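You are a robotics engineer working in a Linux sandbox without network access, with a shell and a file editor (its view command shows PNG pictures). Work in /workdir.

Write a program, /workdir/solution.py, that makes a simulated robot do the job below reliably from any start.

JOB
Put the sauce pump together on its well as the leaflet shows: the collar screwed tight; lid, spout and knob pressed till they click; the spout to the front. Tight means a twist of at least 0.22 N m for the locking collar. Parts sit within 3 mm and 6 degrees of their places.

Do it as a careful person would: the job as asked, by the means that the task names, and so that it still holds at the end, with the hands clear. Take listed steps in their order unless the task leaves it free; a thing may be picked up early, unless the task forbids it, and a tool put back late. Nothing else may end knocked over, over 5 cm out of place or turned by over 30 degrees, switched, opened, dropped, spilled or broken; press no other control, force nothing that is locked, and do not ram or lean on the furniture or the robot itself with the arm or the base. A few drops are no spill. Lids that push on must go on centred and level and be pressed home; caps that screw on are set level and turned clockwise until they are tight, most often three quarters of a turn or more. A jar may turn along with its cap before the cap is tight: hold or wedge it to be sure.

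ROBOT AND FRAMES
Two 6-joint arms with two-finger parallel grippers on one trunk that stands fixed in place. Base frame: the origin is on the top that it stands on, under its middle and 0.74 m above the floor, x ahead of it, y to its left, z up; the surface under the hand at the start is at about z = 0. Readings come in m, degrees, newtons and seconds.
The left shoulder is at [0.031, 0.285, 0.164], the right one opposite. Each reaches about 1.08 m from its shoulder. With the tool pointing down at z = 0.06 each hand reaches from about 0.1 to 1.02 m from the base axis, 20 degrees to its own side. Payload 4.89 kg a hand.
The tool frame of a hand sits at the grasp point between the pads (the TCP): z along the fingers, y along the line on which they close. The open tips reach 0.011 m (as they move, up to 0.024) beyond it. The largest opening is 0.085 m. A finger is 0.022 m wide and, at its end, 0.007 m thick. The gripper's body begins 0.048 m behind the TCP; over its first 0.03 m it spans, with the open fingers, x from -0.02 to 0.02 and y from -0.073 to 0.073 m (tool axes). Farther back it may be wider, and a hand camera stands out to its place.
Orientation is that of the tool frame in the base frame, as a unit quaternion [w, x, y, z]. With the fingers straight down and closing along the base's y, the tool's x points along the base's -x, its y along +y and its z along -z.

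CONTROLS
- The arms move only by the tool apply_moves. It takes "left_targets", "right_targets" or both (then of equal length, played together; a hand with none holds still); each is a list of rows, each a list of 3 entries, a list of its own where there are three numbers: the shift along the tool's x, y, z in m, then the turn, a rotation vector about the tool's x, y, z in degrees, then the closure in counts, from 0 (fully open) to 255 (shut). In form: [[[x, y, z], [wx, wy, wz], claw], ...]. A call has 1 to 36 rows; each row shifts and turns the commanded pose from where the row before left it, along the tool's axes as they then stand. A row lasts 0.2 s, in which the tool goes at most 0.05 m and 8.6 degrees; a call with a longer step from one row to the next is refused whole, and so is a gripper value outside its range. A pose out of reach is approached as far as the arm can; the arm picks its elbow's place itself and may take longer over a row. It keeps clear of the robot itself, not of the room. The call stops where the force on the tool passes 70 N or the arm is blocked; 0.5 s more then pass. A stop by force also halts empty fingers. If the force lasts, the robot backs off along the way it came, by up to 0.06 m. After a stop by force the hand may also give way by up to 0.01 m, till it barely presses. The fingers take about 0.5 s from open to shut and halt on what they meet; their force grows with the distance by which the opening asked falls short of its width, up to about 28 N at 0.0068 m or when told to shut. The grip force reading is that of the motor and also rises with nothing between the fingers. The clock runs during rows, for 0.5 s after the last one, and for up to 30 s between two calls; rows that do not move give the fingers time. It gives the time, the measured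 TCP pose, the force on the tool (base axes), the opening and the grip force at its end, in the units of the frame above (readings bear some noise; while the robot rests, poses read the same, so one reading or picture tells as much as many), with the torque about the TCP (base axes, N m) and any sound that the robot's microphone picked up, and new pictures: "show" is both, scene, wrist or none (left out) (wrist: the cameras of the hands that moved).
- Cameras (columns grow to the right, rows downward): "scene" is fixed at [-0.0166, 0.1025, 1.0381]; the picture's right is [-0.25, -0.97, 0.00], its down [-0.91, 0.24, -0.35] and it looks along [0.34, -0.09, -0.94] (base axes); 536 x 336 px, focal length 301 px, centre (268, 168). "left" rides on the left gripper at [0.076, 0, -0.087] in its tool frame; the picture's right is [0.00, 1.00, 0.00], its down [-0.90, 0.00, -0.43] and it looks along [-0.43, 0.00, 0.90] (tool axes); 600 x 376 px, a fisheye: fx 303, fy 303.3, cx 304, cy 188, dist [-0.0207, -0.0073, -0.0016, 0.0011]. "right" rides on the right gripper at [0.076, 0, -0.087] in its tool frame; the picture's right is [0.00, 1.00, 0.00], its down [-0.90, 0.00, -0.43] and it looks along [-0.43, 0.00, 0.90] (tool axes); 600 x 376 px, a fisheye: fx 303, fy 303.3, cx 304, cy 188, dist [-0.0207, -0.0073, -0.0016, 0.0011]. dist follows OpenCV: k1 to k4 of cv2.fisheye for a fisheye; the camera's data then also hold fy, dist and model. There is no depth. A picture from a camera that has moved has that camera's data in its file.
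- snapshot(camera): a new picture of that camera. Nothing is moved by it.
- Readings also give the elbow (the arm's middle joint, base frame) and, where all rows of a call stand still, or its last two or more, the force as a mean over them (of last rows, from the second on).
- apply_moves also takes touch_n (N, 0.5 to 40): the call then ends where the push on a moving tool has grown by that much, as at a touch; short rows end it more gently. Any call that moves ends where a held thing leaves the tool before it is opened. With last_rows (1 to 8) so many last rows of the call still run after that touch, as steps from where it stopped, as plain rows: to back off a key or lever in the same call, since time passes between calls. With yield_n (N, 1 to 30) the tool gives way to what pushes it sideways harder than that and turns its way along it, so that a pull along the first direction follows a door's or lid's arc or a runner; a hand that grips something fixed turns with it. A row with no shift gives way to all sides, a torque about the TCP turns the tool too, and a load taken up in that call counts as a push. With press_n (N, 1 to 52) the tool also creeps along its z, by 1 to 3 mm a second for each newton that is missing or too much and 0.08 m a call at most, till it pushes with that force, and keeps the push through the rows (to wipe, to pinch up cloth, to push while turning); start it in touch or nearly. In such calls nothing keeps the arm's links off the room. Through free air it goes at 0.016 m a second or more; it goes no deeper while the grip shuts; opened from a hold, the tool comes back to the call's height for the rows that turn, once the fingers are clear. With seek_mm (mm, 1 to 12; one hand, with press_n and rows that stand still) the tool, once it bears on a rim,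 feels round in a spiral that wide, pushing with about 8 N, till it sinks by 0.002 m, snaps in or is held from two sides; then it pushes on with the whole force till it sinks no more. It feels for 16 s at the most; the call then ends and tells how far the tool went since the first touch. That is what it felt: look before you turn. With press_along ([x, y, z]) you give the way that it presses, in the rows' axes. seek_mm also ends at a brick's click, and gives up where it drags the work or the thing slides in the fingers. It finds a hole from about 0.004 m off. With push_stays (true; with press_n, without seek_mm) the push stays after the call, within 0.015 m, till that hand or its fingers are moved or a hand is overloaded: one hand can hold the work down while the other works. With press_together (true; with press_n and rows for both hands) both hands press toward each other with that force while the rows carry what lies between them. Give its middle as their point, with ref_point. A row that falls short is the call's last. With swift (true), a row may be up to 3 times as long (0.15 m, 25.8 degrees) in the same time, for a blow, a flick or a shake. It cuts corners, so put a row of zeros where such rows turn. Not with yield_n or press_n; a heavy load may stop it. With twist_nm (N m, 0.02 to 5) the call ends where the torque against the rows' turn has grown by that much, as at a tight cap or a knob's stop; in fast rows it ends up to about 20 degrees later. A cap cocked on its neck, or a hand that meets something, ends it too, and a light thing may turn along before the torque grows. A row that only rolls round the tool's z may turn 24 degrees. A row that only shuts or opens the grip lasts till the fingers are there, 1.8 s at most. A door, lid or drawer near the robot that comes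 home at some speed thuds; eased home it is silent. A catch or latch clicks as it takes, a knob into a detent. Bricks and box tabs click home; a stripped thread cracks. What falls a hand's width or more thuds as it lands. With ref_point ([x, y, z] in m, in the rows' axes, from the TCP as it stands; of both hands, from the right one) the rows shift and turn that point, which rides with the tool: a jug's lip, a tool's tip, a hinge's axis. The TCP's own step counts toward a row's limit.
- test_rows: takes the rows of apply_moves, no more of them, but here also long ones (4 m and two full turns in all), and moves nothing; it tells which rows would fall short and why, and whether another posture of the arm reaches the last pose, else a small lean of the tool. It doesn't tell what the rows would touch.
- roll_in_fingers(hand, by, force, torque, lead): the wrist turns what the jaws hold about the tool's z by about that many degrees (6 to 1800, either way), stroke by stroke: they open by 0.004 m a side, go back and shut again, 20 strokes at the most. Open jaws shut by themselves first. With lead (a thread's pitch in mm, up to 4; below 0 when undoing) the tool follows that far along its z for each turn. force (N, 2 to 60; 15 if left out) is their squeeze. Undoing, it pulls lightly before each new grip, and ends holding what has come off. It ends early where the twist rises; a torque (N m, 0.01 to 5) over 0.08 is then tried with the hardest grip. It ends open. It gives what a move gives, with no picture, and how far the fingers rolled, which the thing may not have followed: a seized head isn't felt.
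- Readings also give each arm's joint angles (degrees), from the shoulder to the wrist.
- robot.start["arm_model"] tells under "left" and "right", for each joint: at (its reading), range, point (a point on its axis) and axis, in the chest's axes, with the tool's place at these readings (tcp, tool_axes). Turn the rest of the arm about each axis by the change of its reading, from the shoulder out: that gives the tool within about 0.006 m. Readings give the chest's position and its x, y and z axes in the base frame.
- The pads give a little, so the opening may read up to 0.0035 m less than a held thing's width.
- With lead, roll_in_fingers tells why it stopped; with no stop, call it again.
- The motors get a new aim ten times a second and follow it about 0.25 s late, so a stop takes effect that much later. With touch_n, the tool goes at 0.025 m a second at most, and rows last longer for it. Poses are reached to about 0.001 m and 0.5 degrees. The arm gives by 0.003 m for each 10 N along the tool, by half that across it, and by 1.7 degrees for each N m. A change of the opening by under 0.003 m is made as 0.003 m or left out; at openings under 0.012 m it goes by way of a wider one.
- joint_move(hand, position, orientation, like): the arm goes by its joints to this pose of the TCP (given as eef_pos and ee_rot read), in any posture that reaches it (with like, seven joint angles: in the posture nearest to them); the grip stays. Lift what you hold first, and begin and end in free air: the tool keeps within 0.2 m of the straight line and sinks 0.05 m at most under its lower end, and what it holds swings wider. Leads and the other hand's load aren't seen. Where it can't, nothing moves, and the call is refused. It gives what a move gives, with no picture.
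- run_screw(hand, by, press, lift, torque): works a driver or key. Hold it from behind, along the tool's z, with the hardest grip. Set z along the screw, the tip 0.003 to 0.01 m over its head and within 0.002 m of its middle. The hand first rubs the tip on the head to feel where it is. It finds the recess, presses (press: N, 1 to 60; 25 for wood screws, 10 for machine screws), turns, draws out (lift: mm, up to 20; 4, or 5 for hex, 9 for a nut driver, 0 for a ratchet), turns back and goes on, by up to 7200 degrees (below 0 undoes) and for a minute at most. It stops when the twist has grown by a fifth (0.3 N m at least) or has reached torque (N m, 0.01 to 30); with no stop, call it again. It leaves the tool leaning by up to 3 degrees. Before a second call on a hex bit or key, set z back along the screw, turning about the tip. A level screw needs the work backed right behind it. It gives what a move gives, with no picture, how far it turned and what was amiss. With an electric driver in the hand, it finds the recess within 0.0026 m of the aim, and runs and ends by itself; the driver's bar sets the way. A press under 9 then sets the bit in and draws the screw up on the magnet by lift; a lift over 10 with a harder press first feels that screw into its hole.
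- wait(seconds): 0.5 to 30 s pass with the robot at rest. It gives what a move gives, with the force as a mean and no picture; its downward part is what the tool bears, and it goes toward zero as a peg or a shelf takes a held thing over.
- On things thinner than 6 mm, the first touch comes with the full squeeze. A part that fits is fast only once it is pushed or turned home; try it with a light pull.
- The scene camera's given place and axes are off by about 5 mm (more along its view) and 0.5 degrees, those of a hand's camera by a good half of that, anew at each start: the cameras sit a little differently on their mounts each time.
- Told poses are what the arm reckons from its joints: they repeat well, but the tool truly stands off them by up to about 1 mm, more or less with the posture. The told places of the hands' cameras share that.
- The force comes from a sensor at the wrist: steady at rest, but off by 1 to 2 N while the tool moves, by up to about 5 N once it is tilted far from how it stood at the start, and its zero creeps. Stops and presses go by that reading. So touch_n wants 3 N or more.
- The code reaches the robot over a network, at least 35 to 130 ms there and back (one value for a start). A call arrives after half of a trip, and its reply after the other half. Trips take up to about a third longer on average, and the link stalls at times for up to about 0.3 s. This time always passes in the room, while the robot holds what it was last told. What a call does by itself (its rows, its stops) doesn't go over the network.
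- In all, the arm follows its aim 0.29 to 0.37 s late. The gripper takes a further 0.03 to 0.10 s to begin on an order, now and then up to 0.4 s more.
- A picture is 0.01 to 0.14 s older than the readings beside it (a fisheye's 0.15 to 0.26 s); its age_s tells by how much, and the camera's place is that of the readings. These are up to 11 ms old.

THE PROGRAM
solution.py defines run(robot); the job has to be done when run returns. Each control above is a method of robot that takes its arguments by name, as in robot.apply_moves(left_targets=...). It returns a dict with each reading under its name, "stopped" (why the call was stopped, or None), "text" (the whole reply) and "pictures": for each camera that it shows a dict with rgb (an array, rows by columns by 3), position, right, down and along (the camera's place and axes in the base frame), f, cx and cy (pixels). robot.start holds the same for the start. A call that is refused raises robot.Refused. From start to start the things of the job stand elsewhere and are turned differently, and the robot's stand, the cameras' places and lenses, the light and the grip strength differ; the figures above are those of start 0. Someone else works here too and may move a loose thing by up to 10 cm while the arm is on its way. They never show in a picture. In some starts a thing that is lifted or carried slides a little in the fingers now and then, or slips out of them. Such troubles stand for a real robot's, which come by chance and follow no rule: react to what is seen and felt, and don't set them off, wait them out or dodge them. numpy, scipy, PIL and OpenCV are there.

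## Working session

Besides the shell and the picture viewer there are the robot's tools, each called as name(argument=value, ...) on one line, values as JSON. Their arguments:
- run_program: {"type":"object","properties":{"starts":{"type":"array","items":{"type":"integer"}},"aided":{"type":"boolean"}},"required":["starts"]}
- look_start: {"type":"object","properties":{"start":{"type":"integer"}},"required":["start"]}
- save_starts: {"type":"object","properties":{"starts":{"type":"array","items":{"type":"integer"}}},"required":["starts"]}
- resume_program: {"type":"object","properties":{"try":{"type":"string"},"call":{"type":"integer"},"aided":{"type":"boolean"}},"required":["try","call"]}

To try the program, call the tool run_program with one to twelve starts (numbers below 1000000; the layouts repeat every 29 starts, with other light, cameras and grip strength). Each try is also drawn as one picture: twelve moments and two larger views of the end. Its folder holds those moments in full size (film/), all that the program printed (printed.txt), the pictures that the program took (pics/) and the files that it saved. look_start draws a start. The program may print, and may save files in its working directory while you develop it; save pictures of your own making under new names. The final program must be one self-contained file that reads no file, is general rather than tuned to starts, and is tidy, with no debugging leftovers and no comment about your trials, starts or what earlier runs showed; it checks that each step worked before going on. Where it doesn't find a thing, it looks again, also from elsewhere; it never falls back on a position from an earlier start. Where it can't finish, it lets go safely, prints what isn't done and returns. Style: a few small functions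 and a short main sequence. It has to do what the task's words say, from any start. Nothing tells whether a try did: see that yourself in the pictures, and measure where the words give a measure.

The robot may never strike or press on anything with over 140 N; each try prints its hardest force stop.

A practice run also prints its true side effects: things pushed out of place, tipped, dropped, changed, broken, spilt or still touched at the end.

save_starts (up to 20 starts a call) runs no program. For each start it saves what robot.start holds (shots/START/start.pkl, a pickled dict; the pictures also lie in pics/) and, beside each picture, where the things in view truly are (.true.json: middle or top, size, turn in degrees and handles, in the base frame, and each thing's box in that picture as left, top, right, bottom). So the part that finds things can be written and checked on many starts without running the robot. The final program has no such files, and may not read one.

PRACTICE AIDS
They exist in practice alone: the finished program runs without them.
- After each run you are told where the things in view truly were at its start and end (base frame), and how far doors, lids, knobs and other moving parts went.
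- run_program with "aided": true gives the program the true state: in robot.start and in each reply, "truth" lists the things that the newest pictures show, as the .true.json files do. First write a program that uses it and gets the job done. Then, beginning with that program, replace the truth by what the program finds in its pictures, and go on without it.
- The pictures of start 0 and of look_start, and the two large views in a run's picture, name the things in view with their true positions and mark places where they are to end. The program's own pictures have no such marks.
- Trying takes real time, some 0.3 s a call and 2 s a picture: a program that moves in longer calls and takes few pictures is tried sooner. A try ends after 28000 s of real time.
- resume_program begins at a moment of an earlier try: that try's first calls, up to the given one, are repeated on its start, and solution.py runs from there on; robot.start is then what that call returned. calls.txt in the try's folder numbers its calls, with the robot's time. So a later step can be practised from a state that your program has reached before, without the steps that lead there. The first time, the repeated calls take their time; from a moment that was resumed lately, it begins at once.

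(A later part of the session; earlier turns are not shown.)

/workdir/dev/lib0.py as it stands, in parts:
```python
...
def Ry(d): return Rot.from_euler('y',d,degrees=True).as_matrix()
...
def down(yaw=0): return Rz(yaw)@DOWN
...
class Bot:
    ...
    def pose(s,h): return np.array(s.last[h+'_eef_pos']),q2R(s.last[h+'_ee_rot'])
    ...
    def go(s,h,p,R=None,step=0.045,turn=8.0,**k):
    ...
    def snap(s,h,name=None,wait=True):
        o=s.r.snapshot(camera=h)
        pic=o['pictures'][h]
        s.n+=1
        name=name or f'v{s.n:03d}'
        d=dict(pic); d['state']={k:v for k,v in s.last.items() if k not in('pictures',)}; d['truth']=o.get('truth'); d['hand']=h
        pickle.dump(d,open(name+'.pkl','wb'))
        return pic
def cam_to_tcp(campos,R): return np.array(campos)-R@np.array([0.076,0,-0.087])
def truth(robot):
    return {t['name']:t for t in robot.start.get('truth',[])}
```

run_program(starts=[0], aided=true)

```text
start 0: the program ran to its end; ended at 10 s after 9 calls; force stops 0; side effects: none; picture: runs/004_start0/film.png
truly, at the start (base frame, m): pump barrel middle [0.37, 0.299, 0.048], turned 31.0 degrees; pump spring middle [0.366, 0.1, 0.025], turned -179.0 degrees; pump plunger middle [0.136, 0.312, 0.061], turned -58.0 degrees; portion ring middle [0.133, -0.072, 0.008], turned -16.0 degrees; well lid middle [0.394, -0.158, 0.017], turned 53.0 degrees; locking collar middle [0.164, 0.016, 0.013], turned -168.0 degrees; spout head middle [0.329, -0.295, 0.01], turned 76.0 degrees; pump knob middle [0.371, -0.424, 0.013], turned 164.0 degrees; leaflet middle [0.604, -0.02, 0.133], turned -88.0 degrees
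truly, at the end (base frame, m): pump barrel middle [0.37, 0.299, 0.048], turned 31.0 degrees; pump spring middle [0.366, 0.1, 0.025], turned -179.0 degrees; pump plunger middle [0.173, 0.342, 0.019], turned -48.0 degrees; portion ring middle [0.133, -0.072, 0.008], turned -16.0 degrees; well lid middle [0.394, -0.158, 0.017], turned 53.0 degrees; locking collar middle [0.164, 0.016, 0.013], turned -168.0 degrees; spout head middle [0.329, -0.295, 0.01], turned 76.0 degrees; pump knob middle [0.371, -0.424, 0.013], turned 164.0 degrees; leaflet middle [0.598, 0.0, 0.133], turned -88.0 degrees; drying board middle [0.184, 0.236, 0.012], turned -58.0 degrees
/workdir/runs/004_start0 solution.py
['Refused', 'start']
[{'name': 'pump barrel', 'centre': [0.37, 0.299, 0.048], 'size': [0.041, 0.041, 0.095], 'yaw': 31.0, 'tilt': 0, 'foot_top_z': [0.0, 0.095]}, {'name': 'pump spring', 'centre': [0.366, 0.1, 0.025], 'size': [0.022, 0.022, 0.05], 'yaw': -179.0, 'tilt': 0, 'foot_top_z': [0.0, 0.05]}, {'name': 'pump plunger', 'centre': [0.136, 0.312, 0.061], 'size': [0.024, 0.024, 0.105], 'yaw': -58.0, 'tilt': 0, 'foot_top_z': [0.008, 0.113]}, {'name': 'portion ring', 'centre': [0.133, -0.072, 0.008], 'size': [0.025, 0.025, 0.015], 'yaw': -16.0, 'tilt': 0, 'foot_top_z': [0.0, 0.015]}, {'name': 'well lid', 'centre': [0.394, -0.158, 0.017], 'size': [0.13, 0.13, 0.033], 'yaw': 53.0, 'tilt': 0, 'foot_top_z': [0.0, 0.033]}, {'name': 'locking collar', 'centre': [0.164, 0.016, 0.013], 'size': [0.051, 0.051, 0.025], 'yaw': -168.0, 'tilt': 0, 'foot_top_z': [0.0, 0.025]}, {'name': 'spout head', 'centre': [0.329, -0.295, 0.01], 'size': [0.028, 0.113, 0.043], 'yaw': 76.0, 'tilt': 90, 'foot_top_z': [-0.01, 0.029]}, {'name': 'pump knob', 'centre': [0.371, -0.424, 0.013], 'size': [0.038, 0.038, 0.026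], 'yaw': 164.0, 'tilt': 0, 'foot_top_z': [0.0, 0.026]}, {'name': 'leaflet', 'centre': [0.604, -0.02, 0.133], 'size': [0.42, 0.193, 0.265], 'yaw': -88.0, 'tilt': 0, 'foot_top_z': [0.0, 0.265]}]
[ 0.7119  0.     -0.6987]
time: 9.9
left_eef_pos: [0.3995, 0.4499, 0.35]
left_ee_rot: [0.0, 0.0, 1.0, 0.0]
left_force: [0.3, -0.7, 0.0]
left_torque: [0.11, 0.04, 0.0]
left_opening: 0.0853
left_grip_force: 0.0
left_joint angles: [-28.2, -24.6, 0.0, 108.5, 84.0, 90.0, -28.2]
left_elbow: [-0.092, 0.33, 0.5509]
right_eef_pos: [0.52, 0.0802, 0.1615]
right_ee_rot: [0.174, 0.001, 0.985, -0.003]
right_force: [-1.0, 1.1, -0.5]
right_torque: [-0.12, -0.17, -0.04]
right_opening: 0.0853
right_grip_force: 0.1
right_joint angles: [40.7, 24.1, 0.0, 94.9, 134.2, 103.2, 39.1]
right_elbow: [0.1871, -0.302, 0.5522]
right joints allow a turn about the tool's z of: [130.0, -210.0]
chest position: [0.0, -0.0, 0.1638]
chest axes: [[1.0, 0.0001, 0.0], [-0.0001, 1.0, 0.0], [0.0, 0.0, 1.0]]
```

View /workdir/runs/004_start0/film.png

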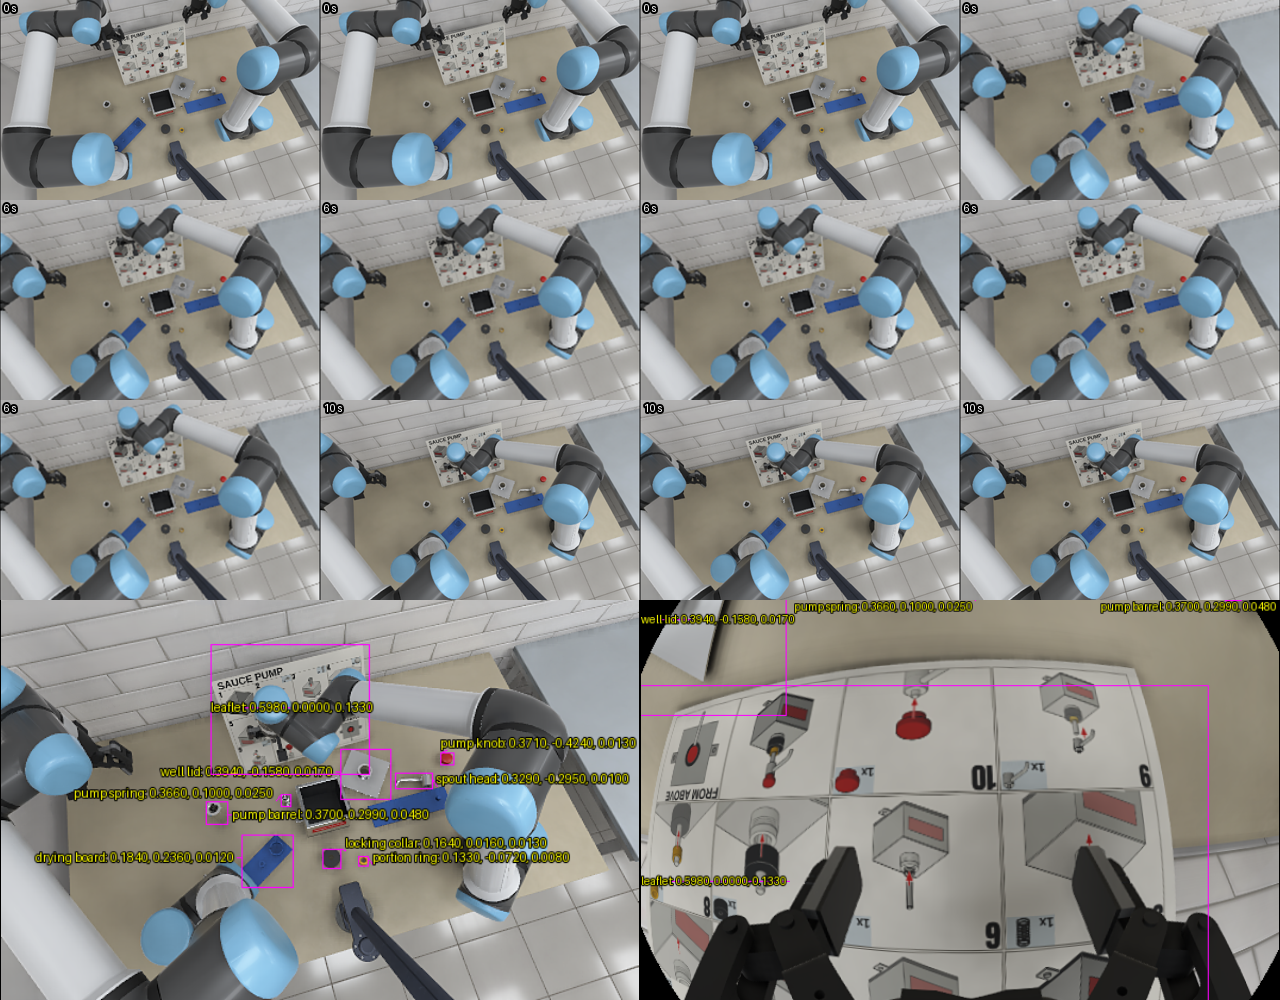

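```bash
cd /workdir/runs/004_start0; ls -R . | head -60; cat calls.txt | cut -c1-200; python3 -c "
import pickle,cv2,numpy as np
ims=[pickle.load(open(f'v00{i}.pkl','rb'))['rgb'][::-1,::-1,::-1] for i in (2,1,4,3)]
cv2.imwrite('/workdir/tmp/a.png',cv2.resize(np.vstack([np.hstack(ims[:2]),np.hstack(ims[2:])]),None,fx=1.5,fy=1.5,interpolation=cv2.INTER_CUBIC))
"
```

```text
.:
calls.txt
film
film.png
pics
printed.txt
solution.py
v001.pkl
v002.pkl
v003.pkl
v004.pkl

./film:
00_0s.png
01_0s.png
02_0s.png
03_6s.png
04_6s.png
05_6s.png
06_6s.png
07_6s.png
08_6s.png
09_10s.png
10_10s.png
11_10s.png

./pics:
000_left.json
000_left.png
000_right.json
000_right.png
000_scene.json
000_scene.png
003_right.json
003_right.png
006_right.json
006_right.png
008_right.json
008_right.png
010_right.json
010_right.png
1 2.2 s apply_moves
2 3.8 s apply_moves
3 3.9 s snapshot
4 5.9 s apply_moves
5 6.0 s snapshot
6 8.0 s apply_moves
7 8.1 s snapshot
8 9.9 s apply_moves
9 10.1 s snapshot
```

View /workdir/tmp/a.png

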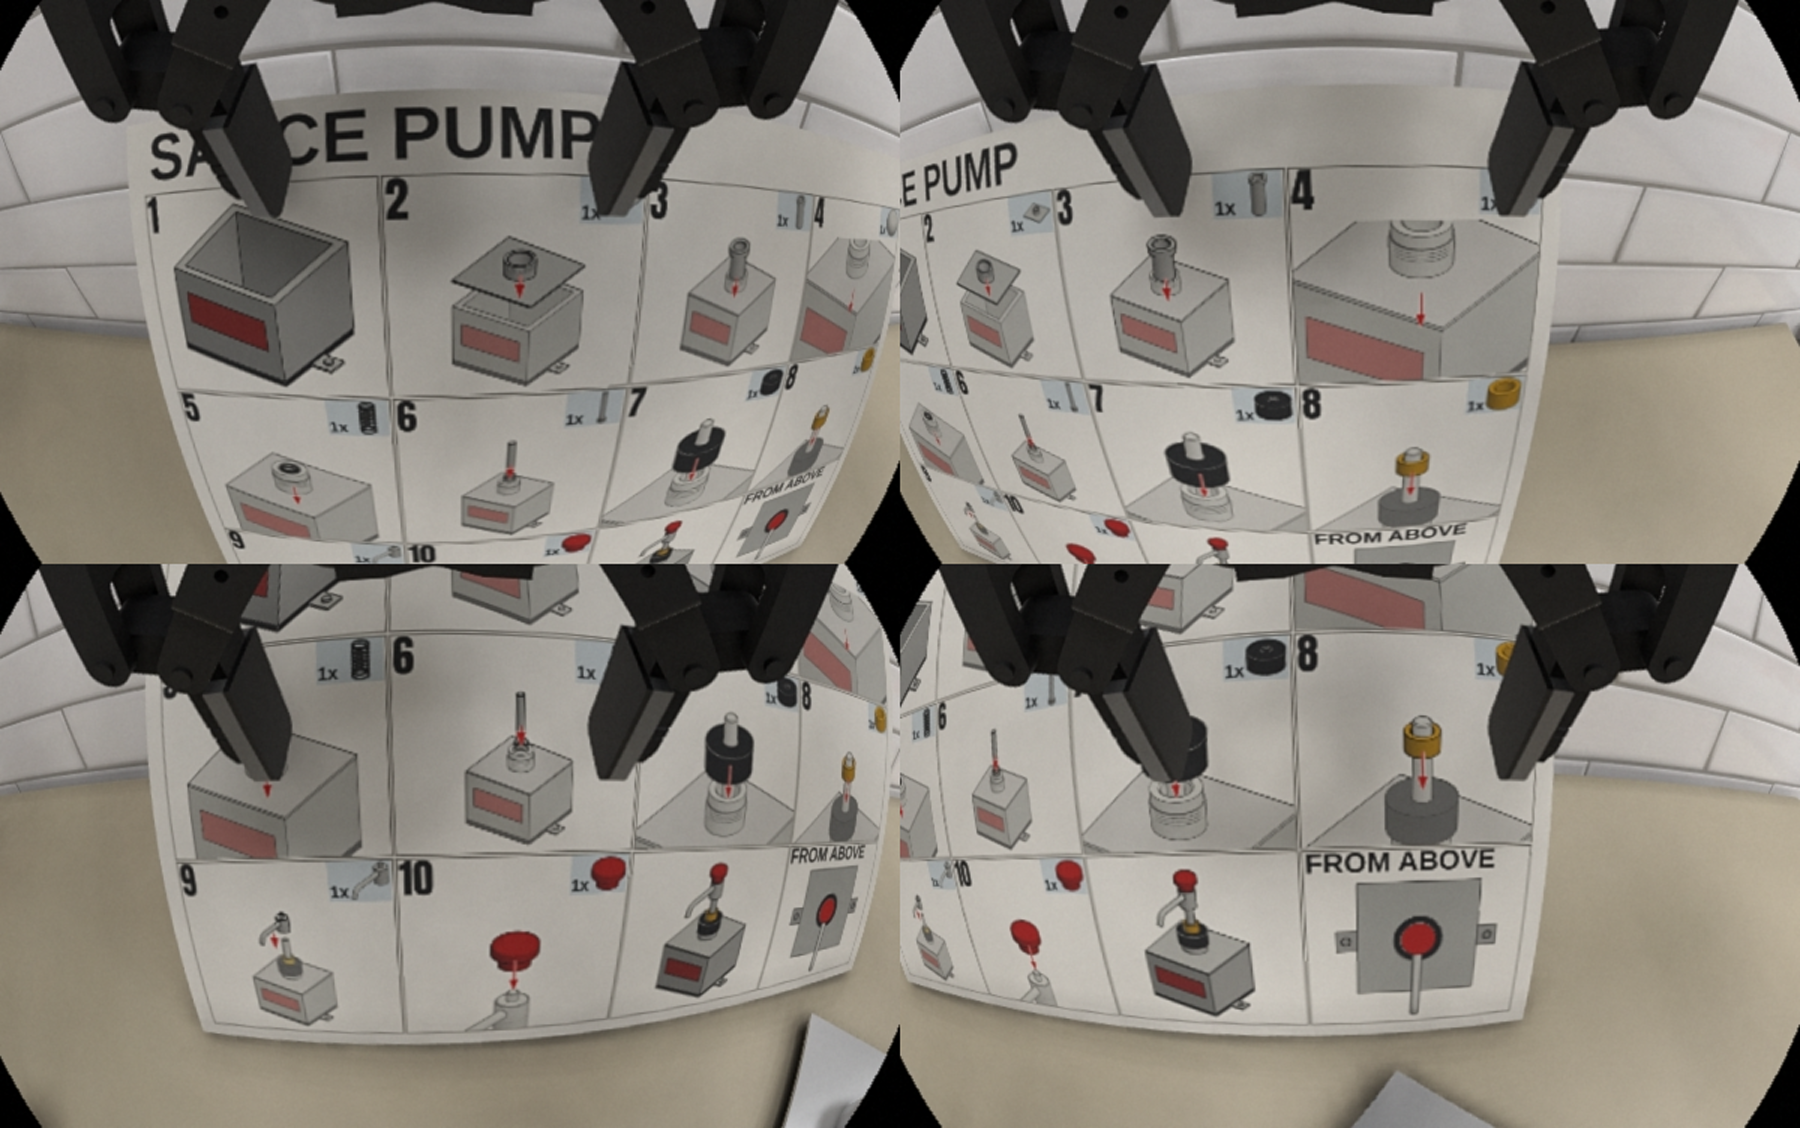

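```bash
cd /workdir; cat > solution.py <<'EOF'
import sys, os
sys.path.insert(0,'/workdir/dev')
from lib0 import *
def run(robot):
    b=Bot(robot)
    T=truth(robot)
    P={'ball':[0.269,-0.114,0.008],'well':[0.27,0.0,0.09]}
    for k,v in T.items(): P[k.split()[-1]]=v['centre']
    def view(h,name,yaw,dist,lean=0,off=0.0):
        R=down(yaw)@Ry(lean)
        a=np.radians(25.5+off)
        along=R@np.array([-np.sin(a),0,np.cos(a)])
        c=np.array(P[name])-along*dist
        p=cam_to_tcp(c,R)
        cur=b.pose(h)[0]
        b.go(h,[cur[0],cur[1],max(cur[2],0.2)])
        b.go(h,[p[0],p[1],max(p[2],0.2)],R)
        b.go(h,p,R)
        b.snap(h,f'{name}_{yaw}_{lean}')
    b.go('right',[0.5,-0.35,0.3],down(0))
    for n in('knob','head','lid','ball'):
        view('right',n,0,0.16,0,-15)
        view('right',n,60,0.16,-25,-5)
    view('right','well',0,0.25,0,-15)
    view('right','well',20,0.22,-25,-5)
    for n in('ring','collar'):
        view('right',n,90,0.16,0,-15)
        view('right',n,110,0.16,-25,-5)
    b.go('right',[0.3,-0.3,0.3],down(0))
    for n in('spring','barrel'):
        view('left',n,0,0.20,0,-15)
        view('left',n,-50,0.18,-25,-5)
    b.go('left',[0.45,0.3,0.35],down(0))
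    b.go('right',[0.2,0.0,0.3],down(90))
    view('right','plunger',90,0.24,0,-5)
    view('right','plunger',110,0.22,-25,-5)
EOF
cat > dev/mont.py <<'EOF'
import sys,pickle,cv2,numpy as np
def load(f): return pickle.load(open(f,'rb'))
def grid(ims,cols):
    h=max(i.shape[0] for i in ims); w=max(i.shape[1] for i in ims)
    ims=[cv2.copyMakeBorder(i,0,h-i.shape[0],0,w-i.shape[1],cv2.BORDER_CONSTANT) for i in ims]
    while len(ims)%cols: ims.append(np.zeros_like(ims[0]))
    return np.vstack([np.hstack(ims[i:i+cols]) for i in range(0,len(ims),cols)])
def label(im,t):
    im=np.ascontiguousarray(im); cv2.putText(im,t,(3,14),cv2.FONT_HERSHEY_SIMPLEX,0.5,(0,255,255),1); return im
if __name__=='__main__':
    cols=int(sys.argv[1]); sc=float(sys.argv[2]); x0,y0,x1,y1=map(int,sys.argv[3].split(','))
    ims=[label(cv2.resize(load(f)['rgb'][y0:y1,x0:x1,::-1],None,fx=sc,fy=sc,interpolation=cv2.INTER_CUBIC if sc>1 else cv2.INTER_AREA),f.split('/')[-1][:-4]) for f in sys.argv[4:]]
    cv2.imwrite('/workdir/tmp/a.png',grid(ims,cols))
EOF
```

```text
(no output)
```

run_program(starts=[0], aided=true)

```text
start 0: the program ran to its end; ended at 108 s after 84 calls; force stops 1, the hardest at 70 N; side effects: none; picture: runs/005_start0/film.png
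truly, at the start (base frame, m): pump barrel middle [0.37, 0.299, 0.048], turned 31.0 degrees; pump spring middle [0.366, 0.1, 0.025], turned -179.0 degrees; pump plunger middle [0.136, 0.312, 0.061], turned -58.0 degrees; portion ring middle [0.133, -0.072, 0.008], turned -16.0 degrees; well lid middle [0.394, -0.158, 0.017], turned 53.0 degrees; locking collar middle [0.164, 0.016, 0.013], turned -168.0 degrees; spout head middle [0.329, -0.295, 0.01], turned 76.0 degrees; pump knob middle [0.371, -0.424, 0.013], turned 164.0 degrees; leaflet middle [0.604, -0.02, 0.133], turned -88.0 degrees
truly, at the end (base frame, m): pump barrel middle [0.37, 0.299, 0.048], turned 31.0 degrees; valve ball middle [0.269, -0.114, 0.008], turned 93.0 degrees; pump spring middle [0.366, 0.1, 0.025], turned -179.0 degrees; pump plunger middle [0.176, 0.334, 0.019], turned -63.0 degrees; portion ring middle [0.133, -0.072, 0.008], turned -16.0 degrees; well lid middle [0.394, -0.158, 0.017], turned 53.0 degrees; locking collar middle [0.164, 0.016, 0.013], turned -168.0 degrees; drying board middle [0.184, 0.236, 0.012], turned -58.0 degrees; leaflet middle [0.604, -0.02, 0.133], turned -88.0 degrees
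short right [ 0.3248 -0.3023  0.0754] [ 0.3244 -0.303   0.0819] time: 22.4
left_eef_pos: [0.5305, 0.1822, 0.3647]
left_ee_rot: [0.0, 0.0, 1.0, -0.001]
left_force: [0.6, 0.3, -0.3]
left_torque: [-0.03, 0.08, 0.0]
left_opening: 0.0853
left_grip_force: 0.1
left_joint angles: [12.1, 2.4, 0.0, 84.9, 87.4, 90.0, 12.1]
left_elbow: [0.0761, 0.409, 0.5891]
right_eef_pos:
stopped stopped in row 3 (right hand): the force on the tool passed its limit at 70 N (the readings are from after the stop); the commanded pose is now the measured one
short right [np.float64(0.136), np.float64(0.30395022849772785), 0.2] [0.1563 0.2074 0.2319] time: 103.6
left_eef_pos: [0.4495, 0.2986, 0.3493]
left_ee_rot: [-0.001, 0.0, 1.0, 0.003]
left_force: [0.5, -0.6, 0.2]
left_torque: [0.08, 0.09, -0.02]
left_opening: 0.0853
left_grip_force: 0.0
left_joint angles: [-1.6, -14.3, 0.0, 102.0, 87.6, 90.4, -1.6]
left_elbow: [-0.0452, 0.4102, 0.5761]
right
short right [0.136  0.304  0.1988] [0.1563 0.2073 0.2318] time: 104.6
left_eef_pos: [0.4495, 0.2985, 0.3493]
left_ee_rot: [-0.001, 0.001, 1.0, 0.003]
left_force: [0.5, -0.7, 0.3]
left_torque: [0.09, 0.08, -0.02]
left_opening: 0.0853
left_grip_force: 0.1
left_joint angles: [-1.6, -14.3, 0.0, 102.0, 87.6, 90.4, -1.6]
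left_elbow: [-0.0452, 0.4102, 0.5761]
rig
short right [np.float64(0.15353466074024447), np.float64(0.26382391555838086), 0.2] [0.1565 0.2081 0.2308] time: 106.8
left_eef_pos: [0.4495, 0.2985, 0.3493]
left_ee_rot: [-0.001, 0.001, 1.0, 0.003]
left_force: [0.6, -0.6, 0.4]
left_torque: [0.07, 0.1, -0.02]
left_opening: 0.0853
left_grip_force: 0.1
left_joint angles: [-1.6, -14.3, 0.0, 102.0, 87.6, 90.4, -1.6]
left_elbow: [-0.0452, 0.4102, 0.5761]
righ
short right [0.1535 0.2638 0.1685] [0.1566 0.208  0.2307] time: 107.8
left_eef_pos: [0.4495, 0.2985, 0.3493]
left_ee_rot: [-0.001, 0.001, 1.0, 0.003]
left_force: [0.3, -0.8, 0.3]
left_torque: [0.09, 0.05, -0.01]
left_opening: 0.0853
left_grip_force: 0.0
left_joint angles: [-1.6, -14.3, 0.0, 102.0, 87.6, 90.4, -1.6]
left_elbow: [-0.0452, 0.4102, 0.5761]
rig
```

```bash
cd /workdir/runs/005_start0; python3 /workdir/dev/mont.py 4 1.5 150,0,450,250 {knob,head,lid,ball,ring,collar,spring,barrel}_*.pkl; cp /workdir/tmp/a.png /workdir/tmp/b.png;  python3 /workdir/dev/mont.py 2 1.3 0,0,600,376 well*.pkl plunger*.pkl
```

```text
(no output)
```

View /workdir/tmp/b.png

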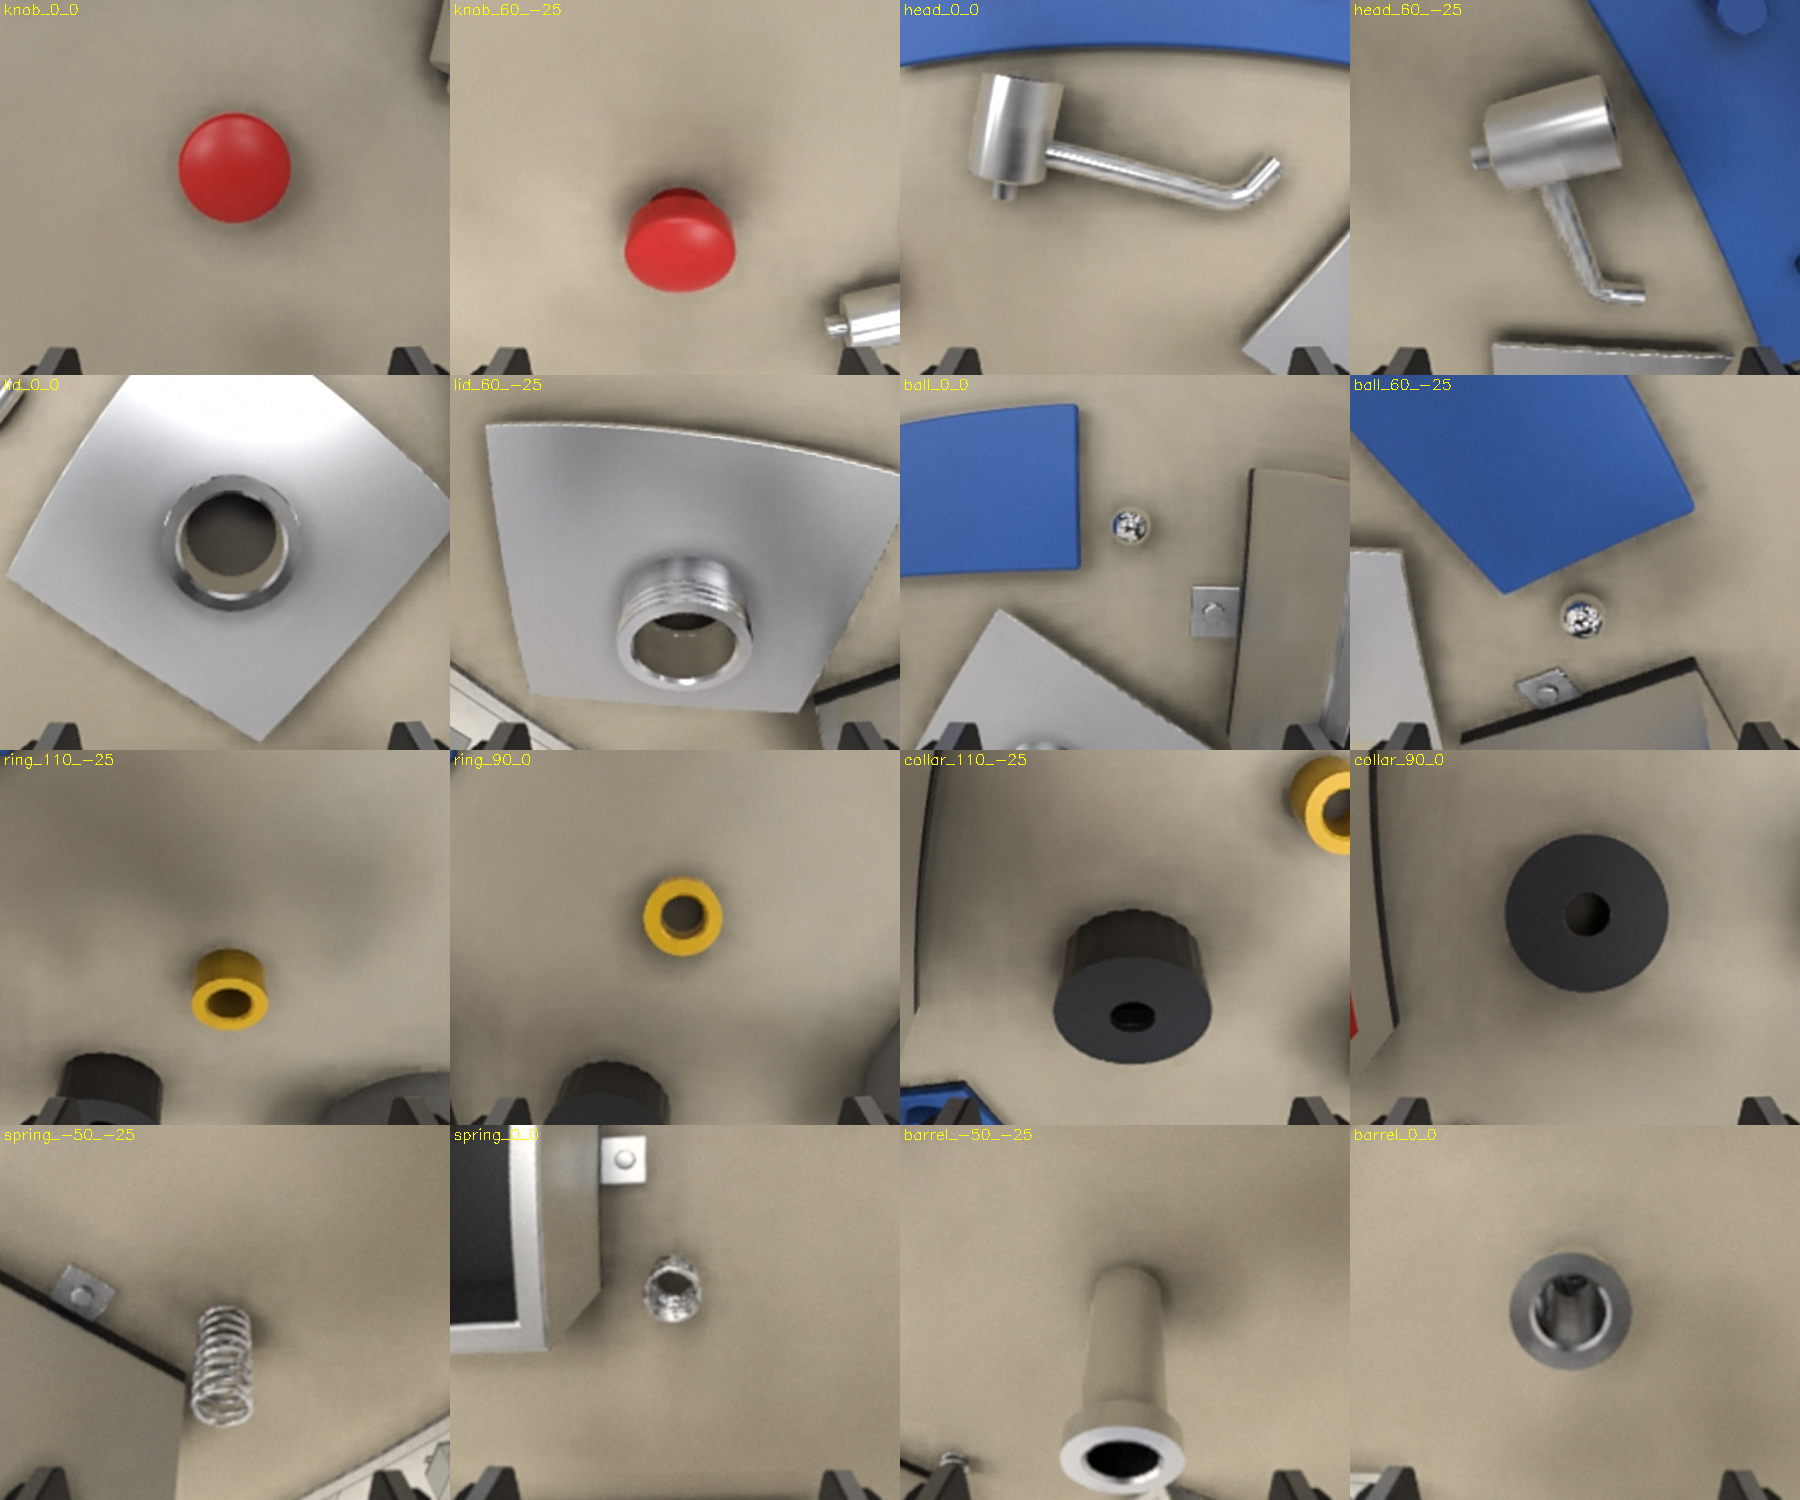

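View /workdir/tmp/a.png

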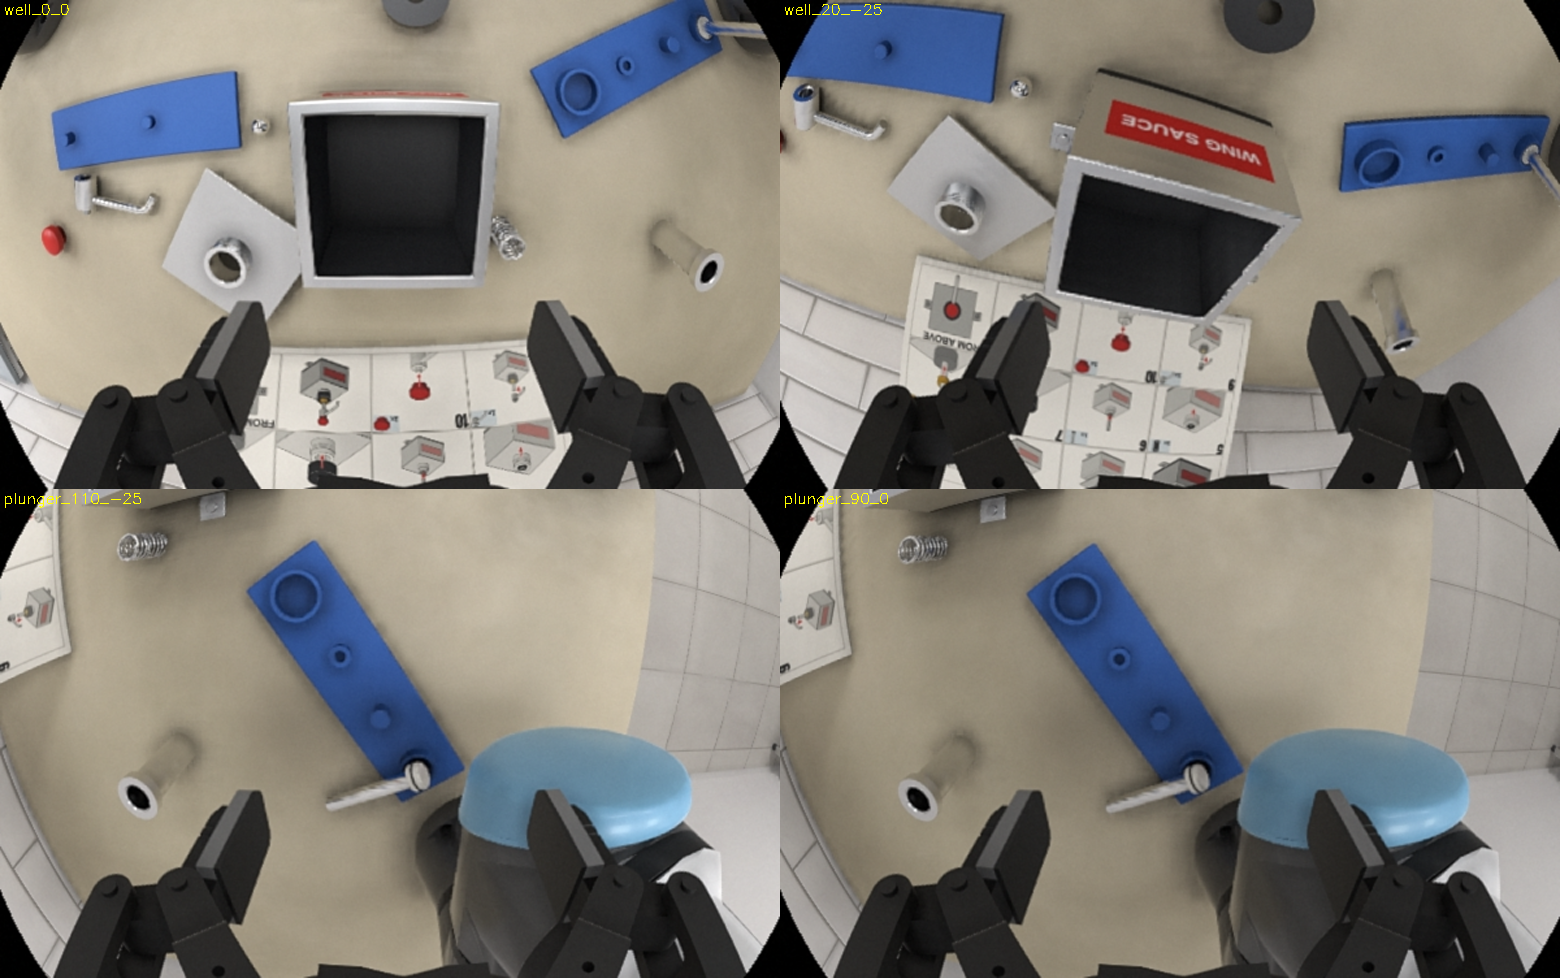

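```bash
cd /workdir; python3 -c "
import cv2,numpy as np,sys
sys.path.insert(0,'dev')
from mont import *
ims=[label(cv2.resize(cv2.imread(f'shots/{i}/pics/000_scene.png'),None,fx=1.1,fy=1.1),str(i)) for i in (15,21,28,35,36,16,18,24,20)]
cv2.imwrite('tmp/a.png',grid(ims,3))
ims=[label(cv2.resize(cv2.imread(f'shots/{i}/pics/000_{h}.png'),None,fx=.5,fy=.5,interpolation=cv2.INTER_AREA),str(i)) for i in range(1,16) for h in ('left','right')]
cv2.imwrite('tmp/b.png',grid(ims,6))
"
```

```text
(no output)
```

View /workdir/tmp/a.png

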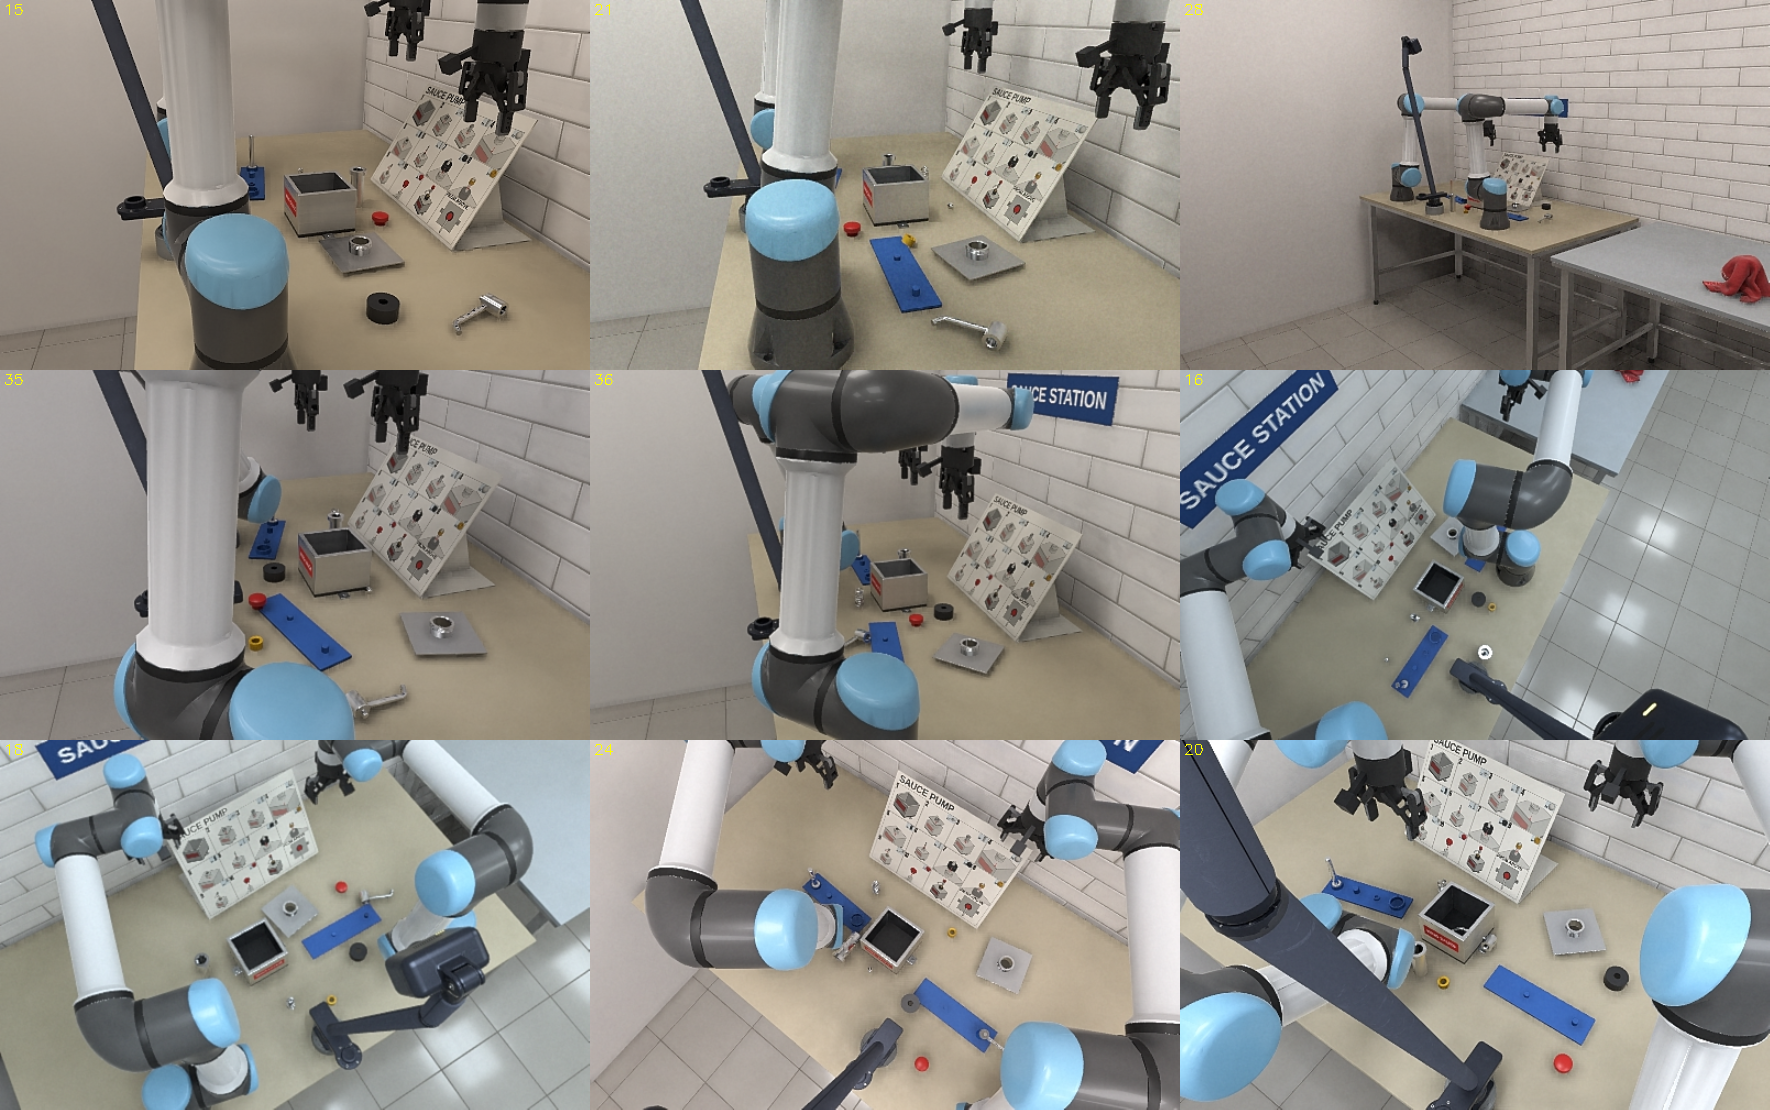

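View /workdir/tmp/b.png

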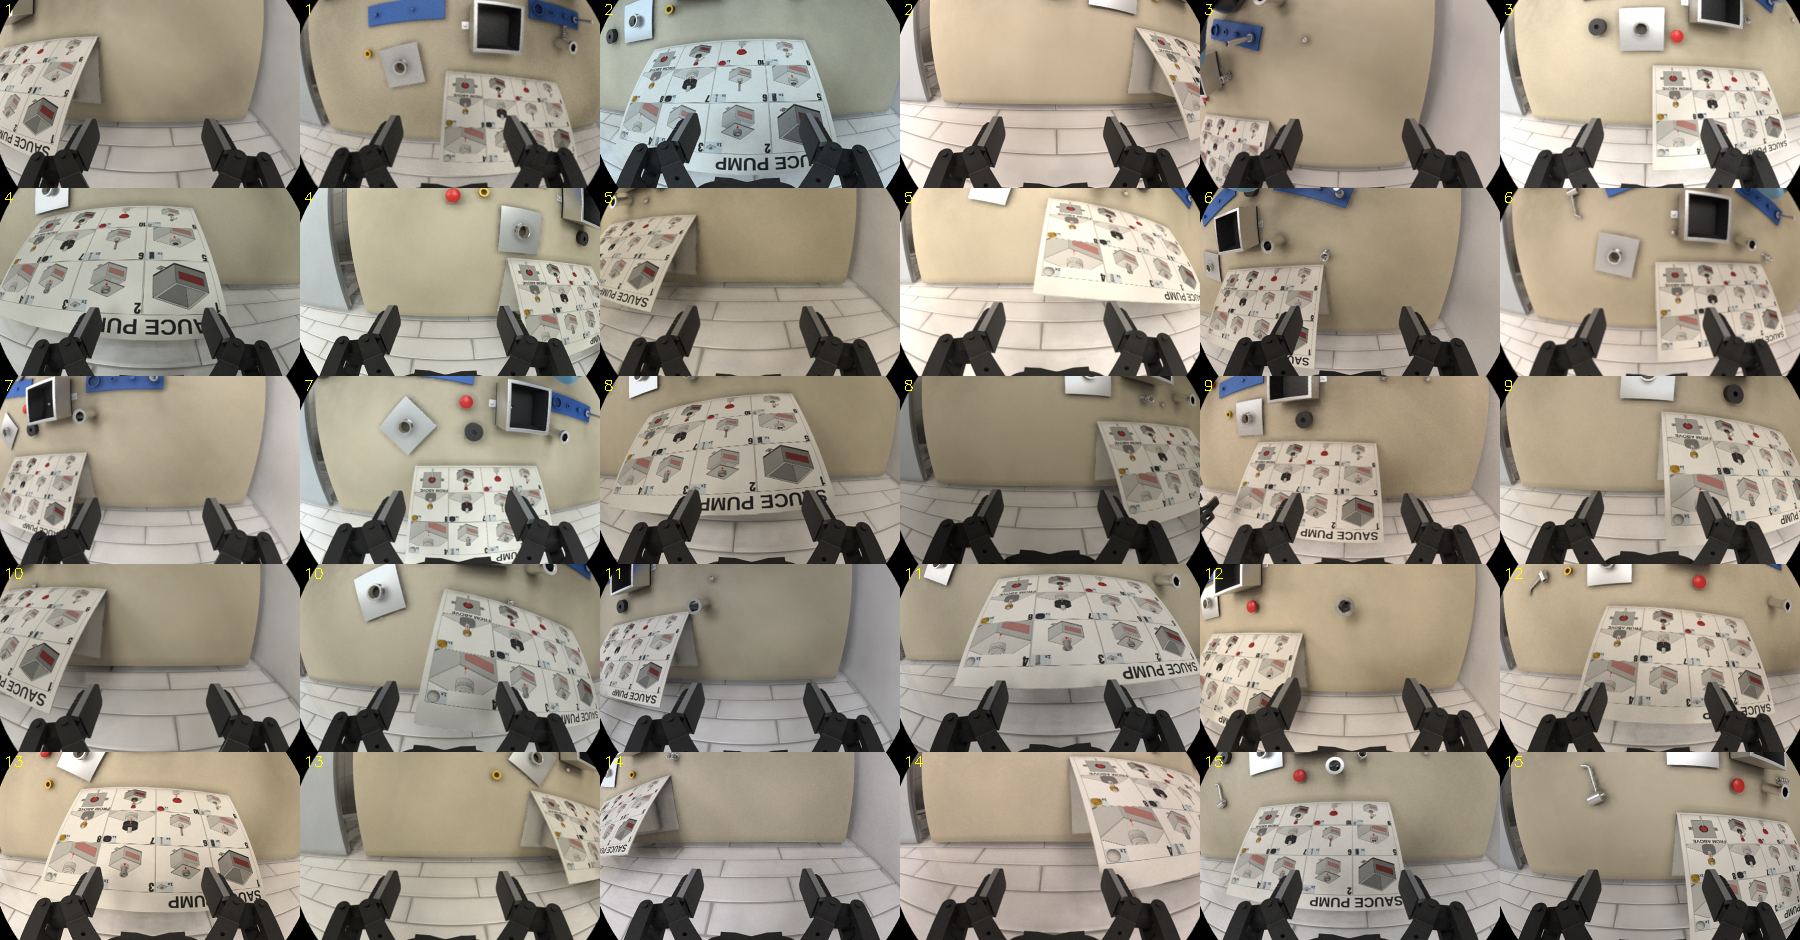

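```bash
cd /workdir; cat > dev/t1.py <<'EOF'
import pickle,numpy as np,cv2,sys
sys.path.insert(0,'dev')
from mont import *
def P(s): return pickle.load(open(f'shots/{s}/start.pkl','rb'))
def ray(p,u,v):
    d=p['along']+p['right']*(u-p['cx'])/p['f']+p['down']*(v-p['cy'])/p['f']; return p['position'],d/np.linalg.norm(d)
def on(s,u,v,ax,val):
    o,d=ray(P(s)['pictures']['scene'],u/1.1,v/1.1); return (o+d*(val-o[ax])/d[ax]).round(3)
print('mast',on(15,100,0,1,0),on(15,165,165,1,0),on(15,120,210,1,0),on(15,160,205,1,0),on(21,690-590,0,1,0),on(21,750-590,175,1,0),on(21,705-590,187,1,0))
print('28',[on(28,u-1180,v,1,0) for u,v in((1412,45),(1406,65),(1435,195),(1435,212))])
print('wall',on(15,363,130,2,0),on(15,589,265,2,0),on(21,1179-590,265,2,0),on(21,947-590,132,2,0),on(15,145,140,2,0),on(15,135,365,2,0),on(35,357,475-370,2,0),on(35,589,625-370,2,0),on(16,1480-1180,418-370,2,0),on(16,1608-1180,488-370,2,0), on(20,1769-1180,875-740,2,0))
print('bracket',on(24,890-590,1025-740,2,0.14),on(18,322,1005-740,2,.14),on(18,352,1062-740,2,.14),on(16,1455-1180,665-370,2,.14))
for s in (0,1,3,16,23):
  for h in('left','right'):
    m=P(s)['arm_model'][h]; print(m['at'],m['point'][0],m['tcp'],np.array(P(s)[h+'_eef_pos'])-P(s)['chest position'])
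EOF
python3 dev/t1.py
```

```text
mast [-0.099  0.     0.483] [-0.022  0.     0.19 ] [-0.114  0.     0.107] [-0.039  0.     0.109] [-0.084  0.     0.468] [-0.013  0.     0.119] [-0.107  0.     0.1  ]
28 [array([-0.118,  0.   ,  0.894]), array([-0.156,  0.   ,  0.796]), array([0.011, 0.   , 0.112]), array([0.009, 0.   , 0.017])]
wall [ 0.715  0.804 -0.   ] [ 0.759 -0.252  0.   ] [ 0.769 -0.372  0.   ] [0.716 0.696 0.   ] [-0.097  0.874  0.   ] [-0.087 -0.317  0.   ] [0.685 0.927 0.   ] [ 0.755 -0.141  0.   ] [ 0.566 -1.008  0.   ] [-0.108 -0.944  0.   ] [ 0.943 -0.345 -0.   ]
bracket [0.063 0.001 0.14 ] [ 0.053 -0.002  0.14 ] [-0.106  0.012  0.14 ] [ 0.074 -0.002  0.14 ]
[12.07, 2.43, 0.0, 84.88, 87.34, 89.96, 12.1] [0.06, 0.42, 0.0] [0.5304, 0.1822, 0.201] [0.5305 0.1822 0.2009]
[0.37, 14.59, 0.0, 84.39, 99.06, 89.99, 0.38] [0.06, -0.42, 0.0] [0.6537, -0.2821, 0.1082] [ 0.6537 -0.2821  0.1083]
[-32.68, -0.9, 0.0, 99.01, 98.12, 89.99, -32.7] [0.06, 0.42, 0.0] [0.5376, 0.5672, 0.1277] [0.5376 0.5672 0.1279]
[40.64, 7.37, 0.0, 78.44, 85.81, 90.02, 40.66] [0.06, -0.42, 0.0] [0.3866, 0.0369, 0.2081] [0.3865 0.0369 0.2083]
[-73.31, -9.75, 0.0, 107.64, 97.89, 89.99, -73.31] [0.06, 0.42, 0.0] [0.308, 0.7803, 0.123] [0.3081 0.7803 0.1232]
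[38.71, 19.42, 0.0, 63.7, 83.13, 90.01, 38.72] [0.06, -0.42, 0.0] [0.4683, 0.0788, 0.2059] [0.4684 0.0787 0.2059]
[32.18, 25.41, 0.0, 62.21, 87.61, 89.97, 32.32] [0.06, 0.42, 0.0] [0.559, -0.0524, 0.1581] [ 0.5589 -0.0523  0.1579]
[-73.14, -9.94, 0.0, 98.01, 88.17, 90.0, -73.13] [0.06, -0.42, 0.0] [0.3097, -0.782, 0.19] [ 0.3096 -0.7818  0.1898]
[40.93, 7.84, 0.0, 76.3, 84.19, 90.02, 40.91] [0.06, 0.42, 0.0] [0.3864, -0.0403, 0.2191] [ 0.3864 -0.0404  0.219 ]
[-73.03, -9.5, 0.0, 94.46, 85.06, 90.03, -73.03] [0.06, -0.42, 0.0] [0.3109, -0.7833, 0.2117] [ 0.3106 -0.7832  0.2116]
```

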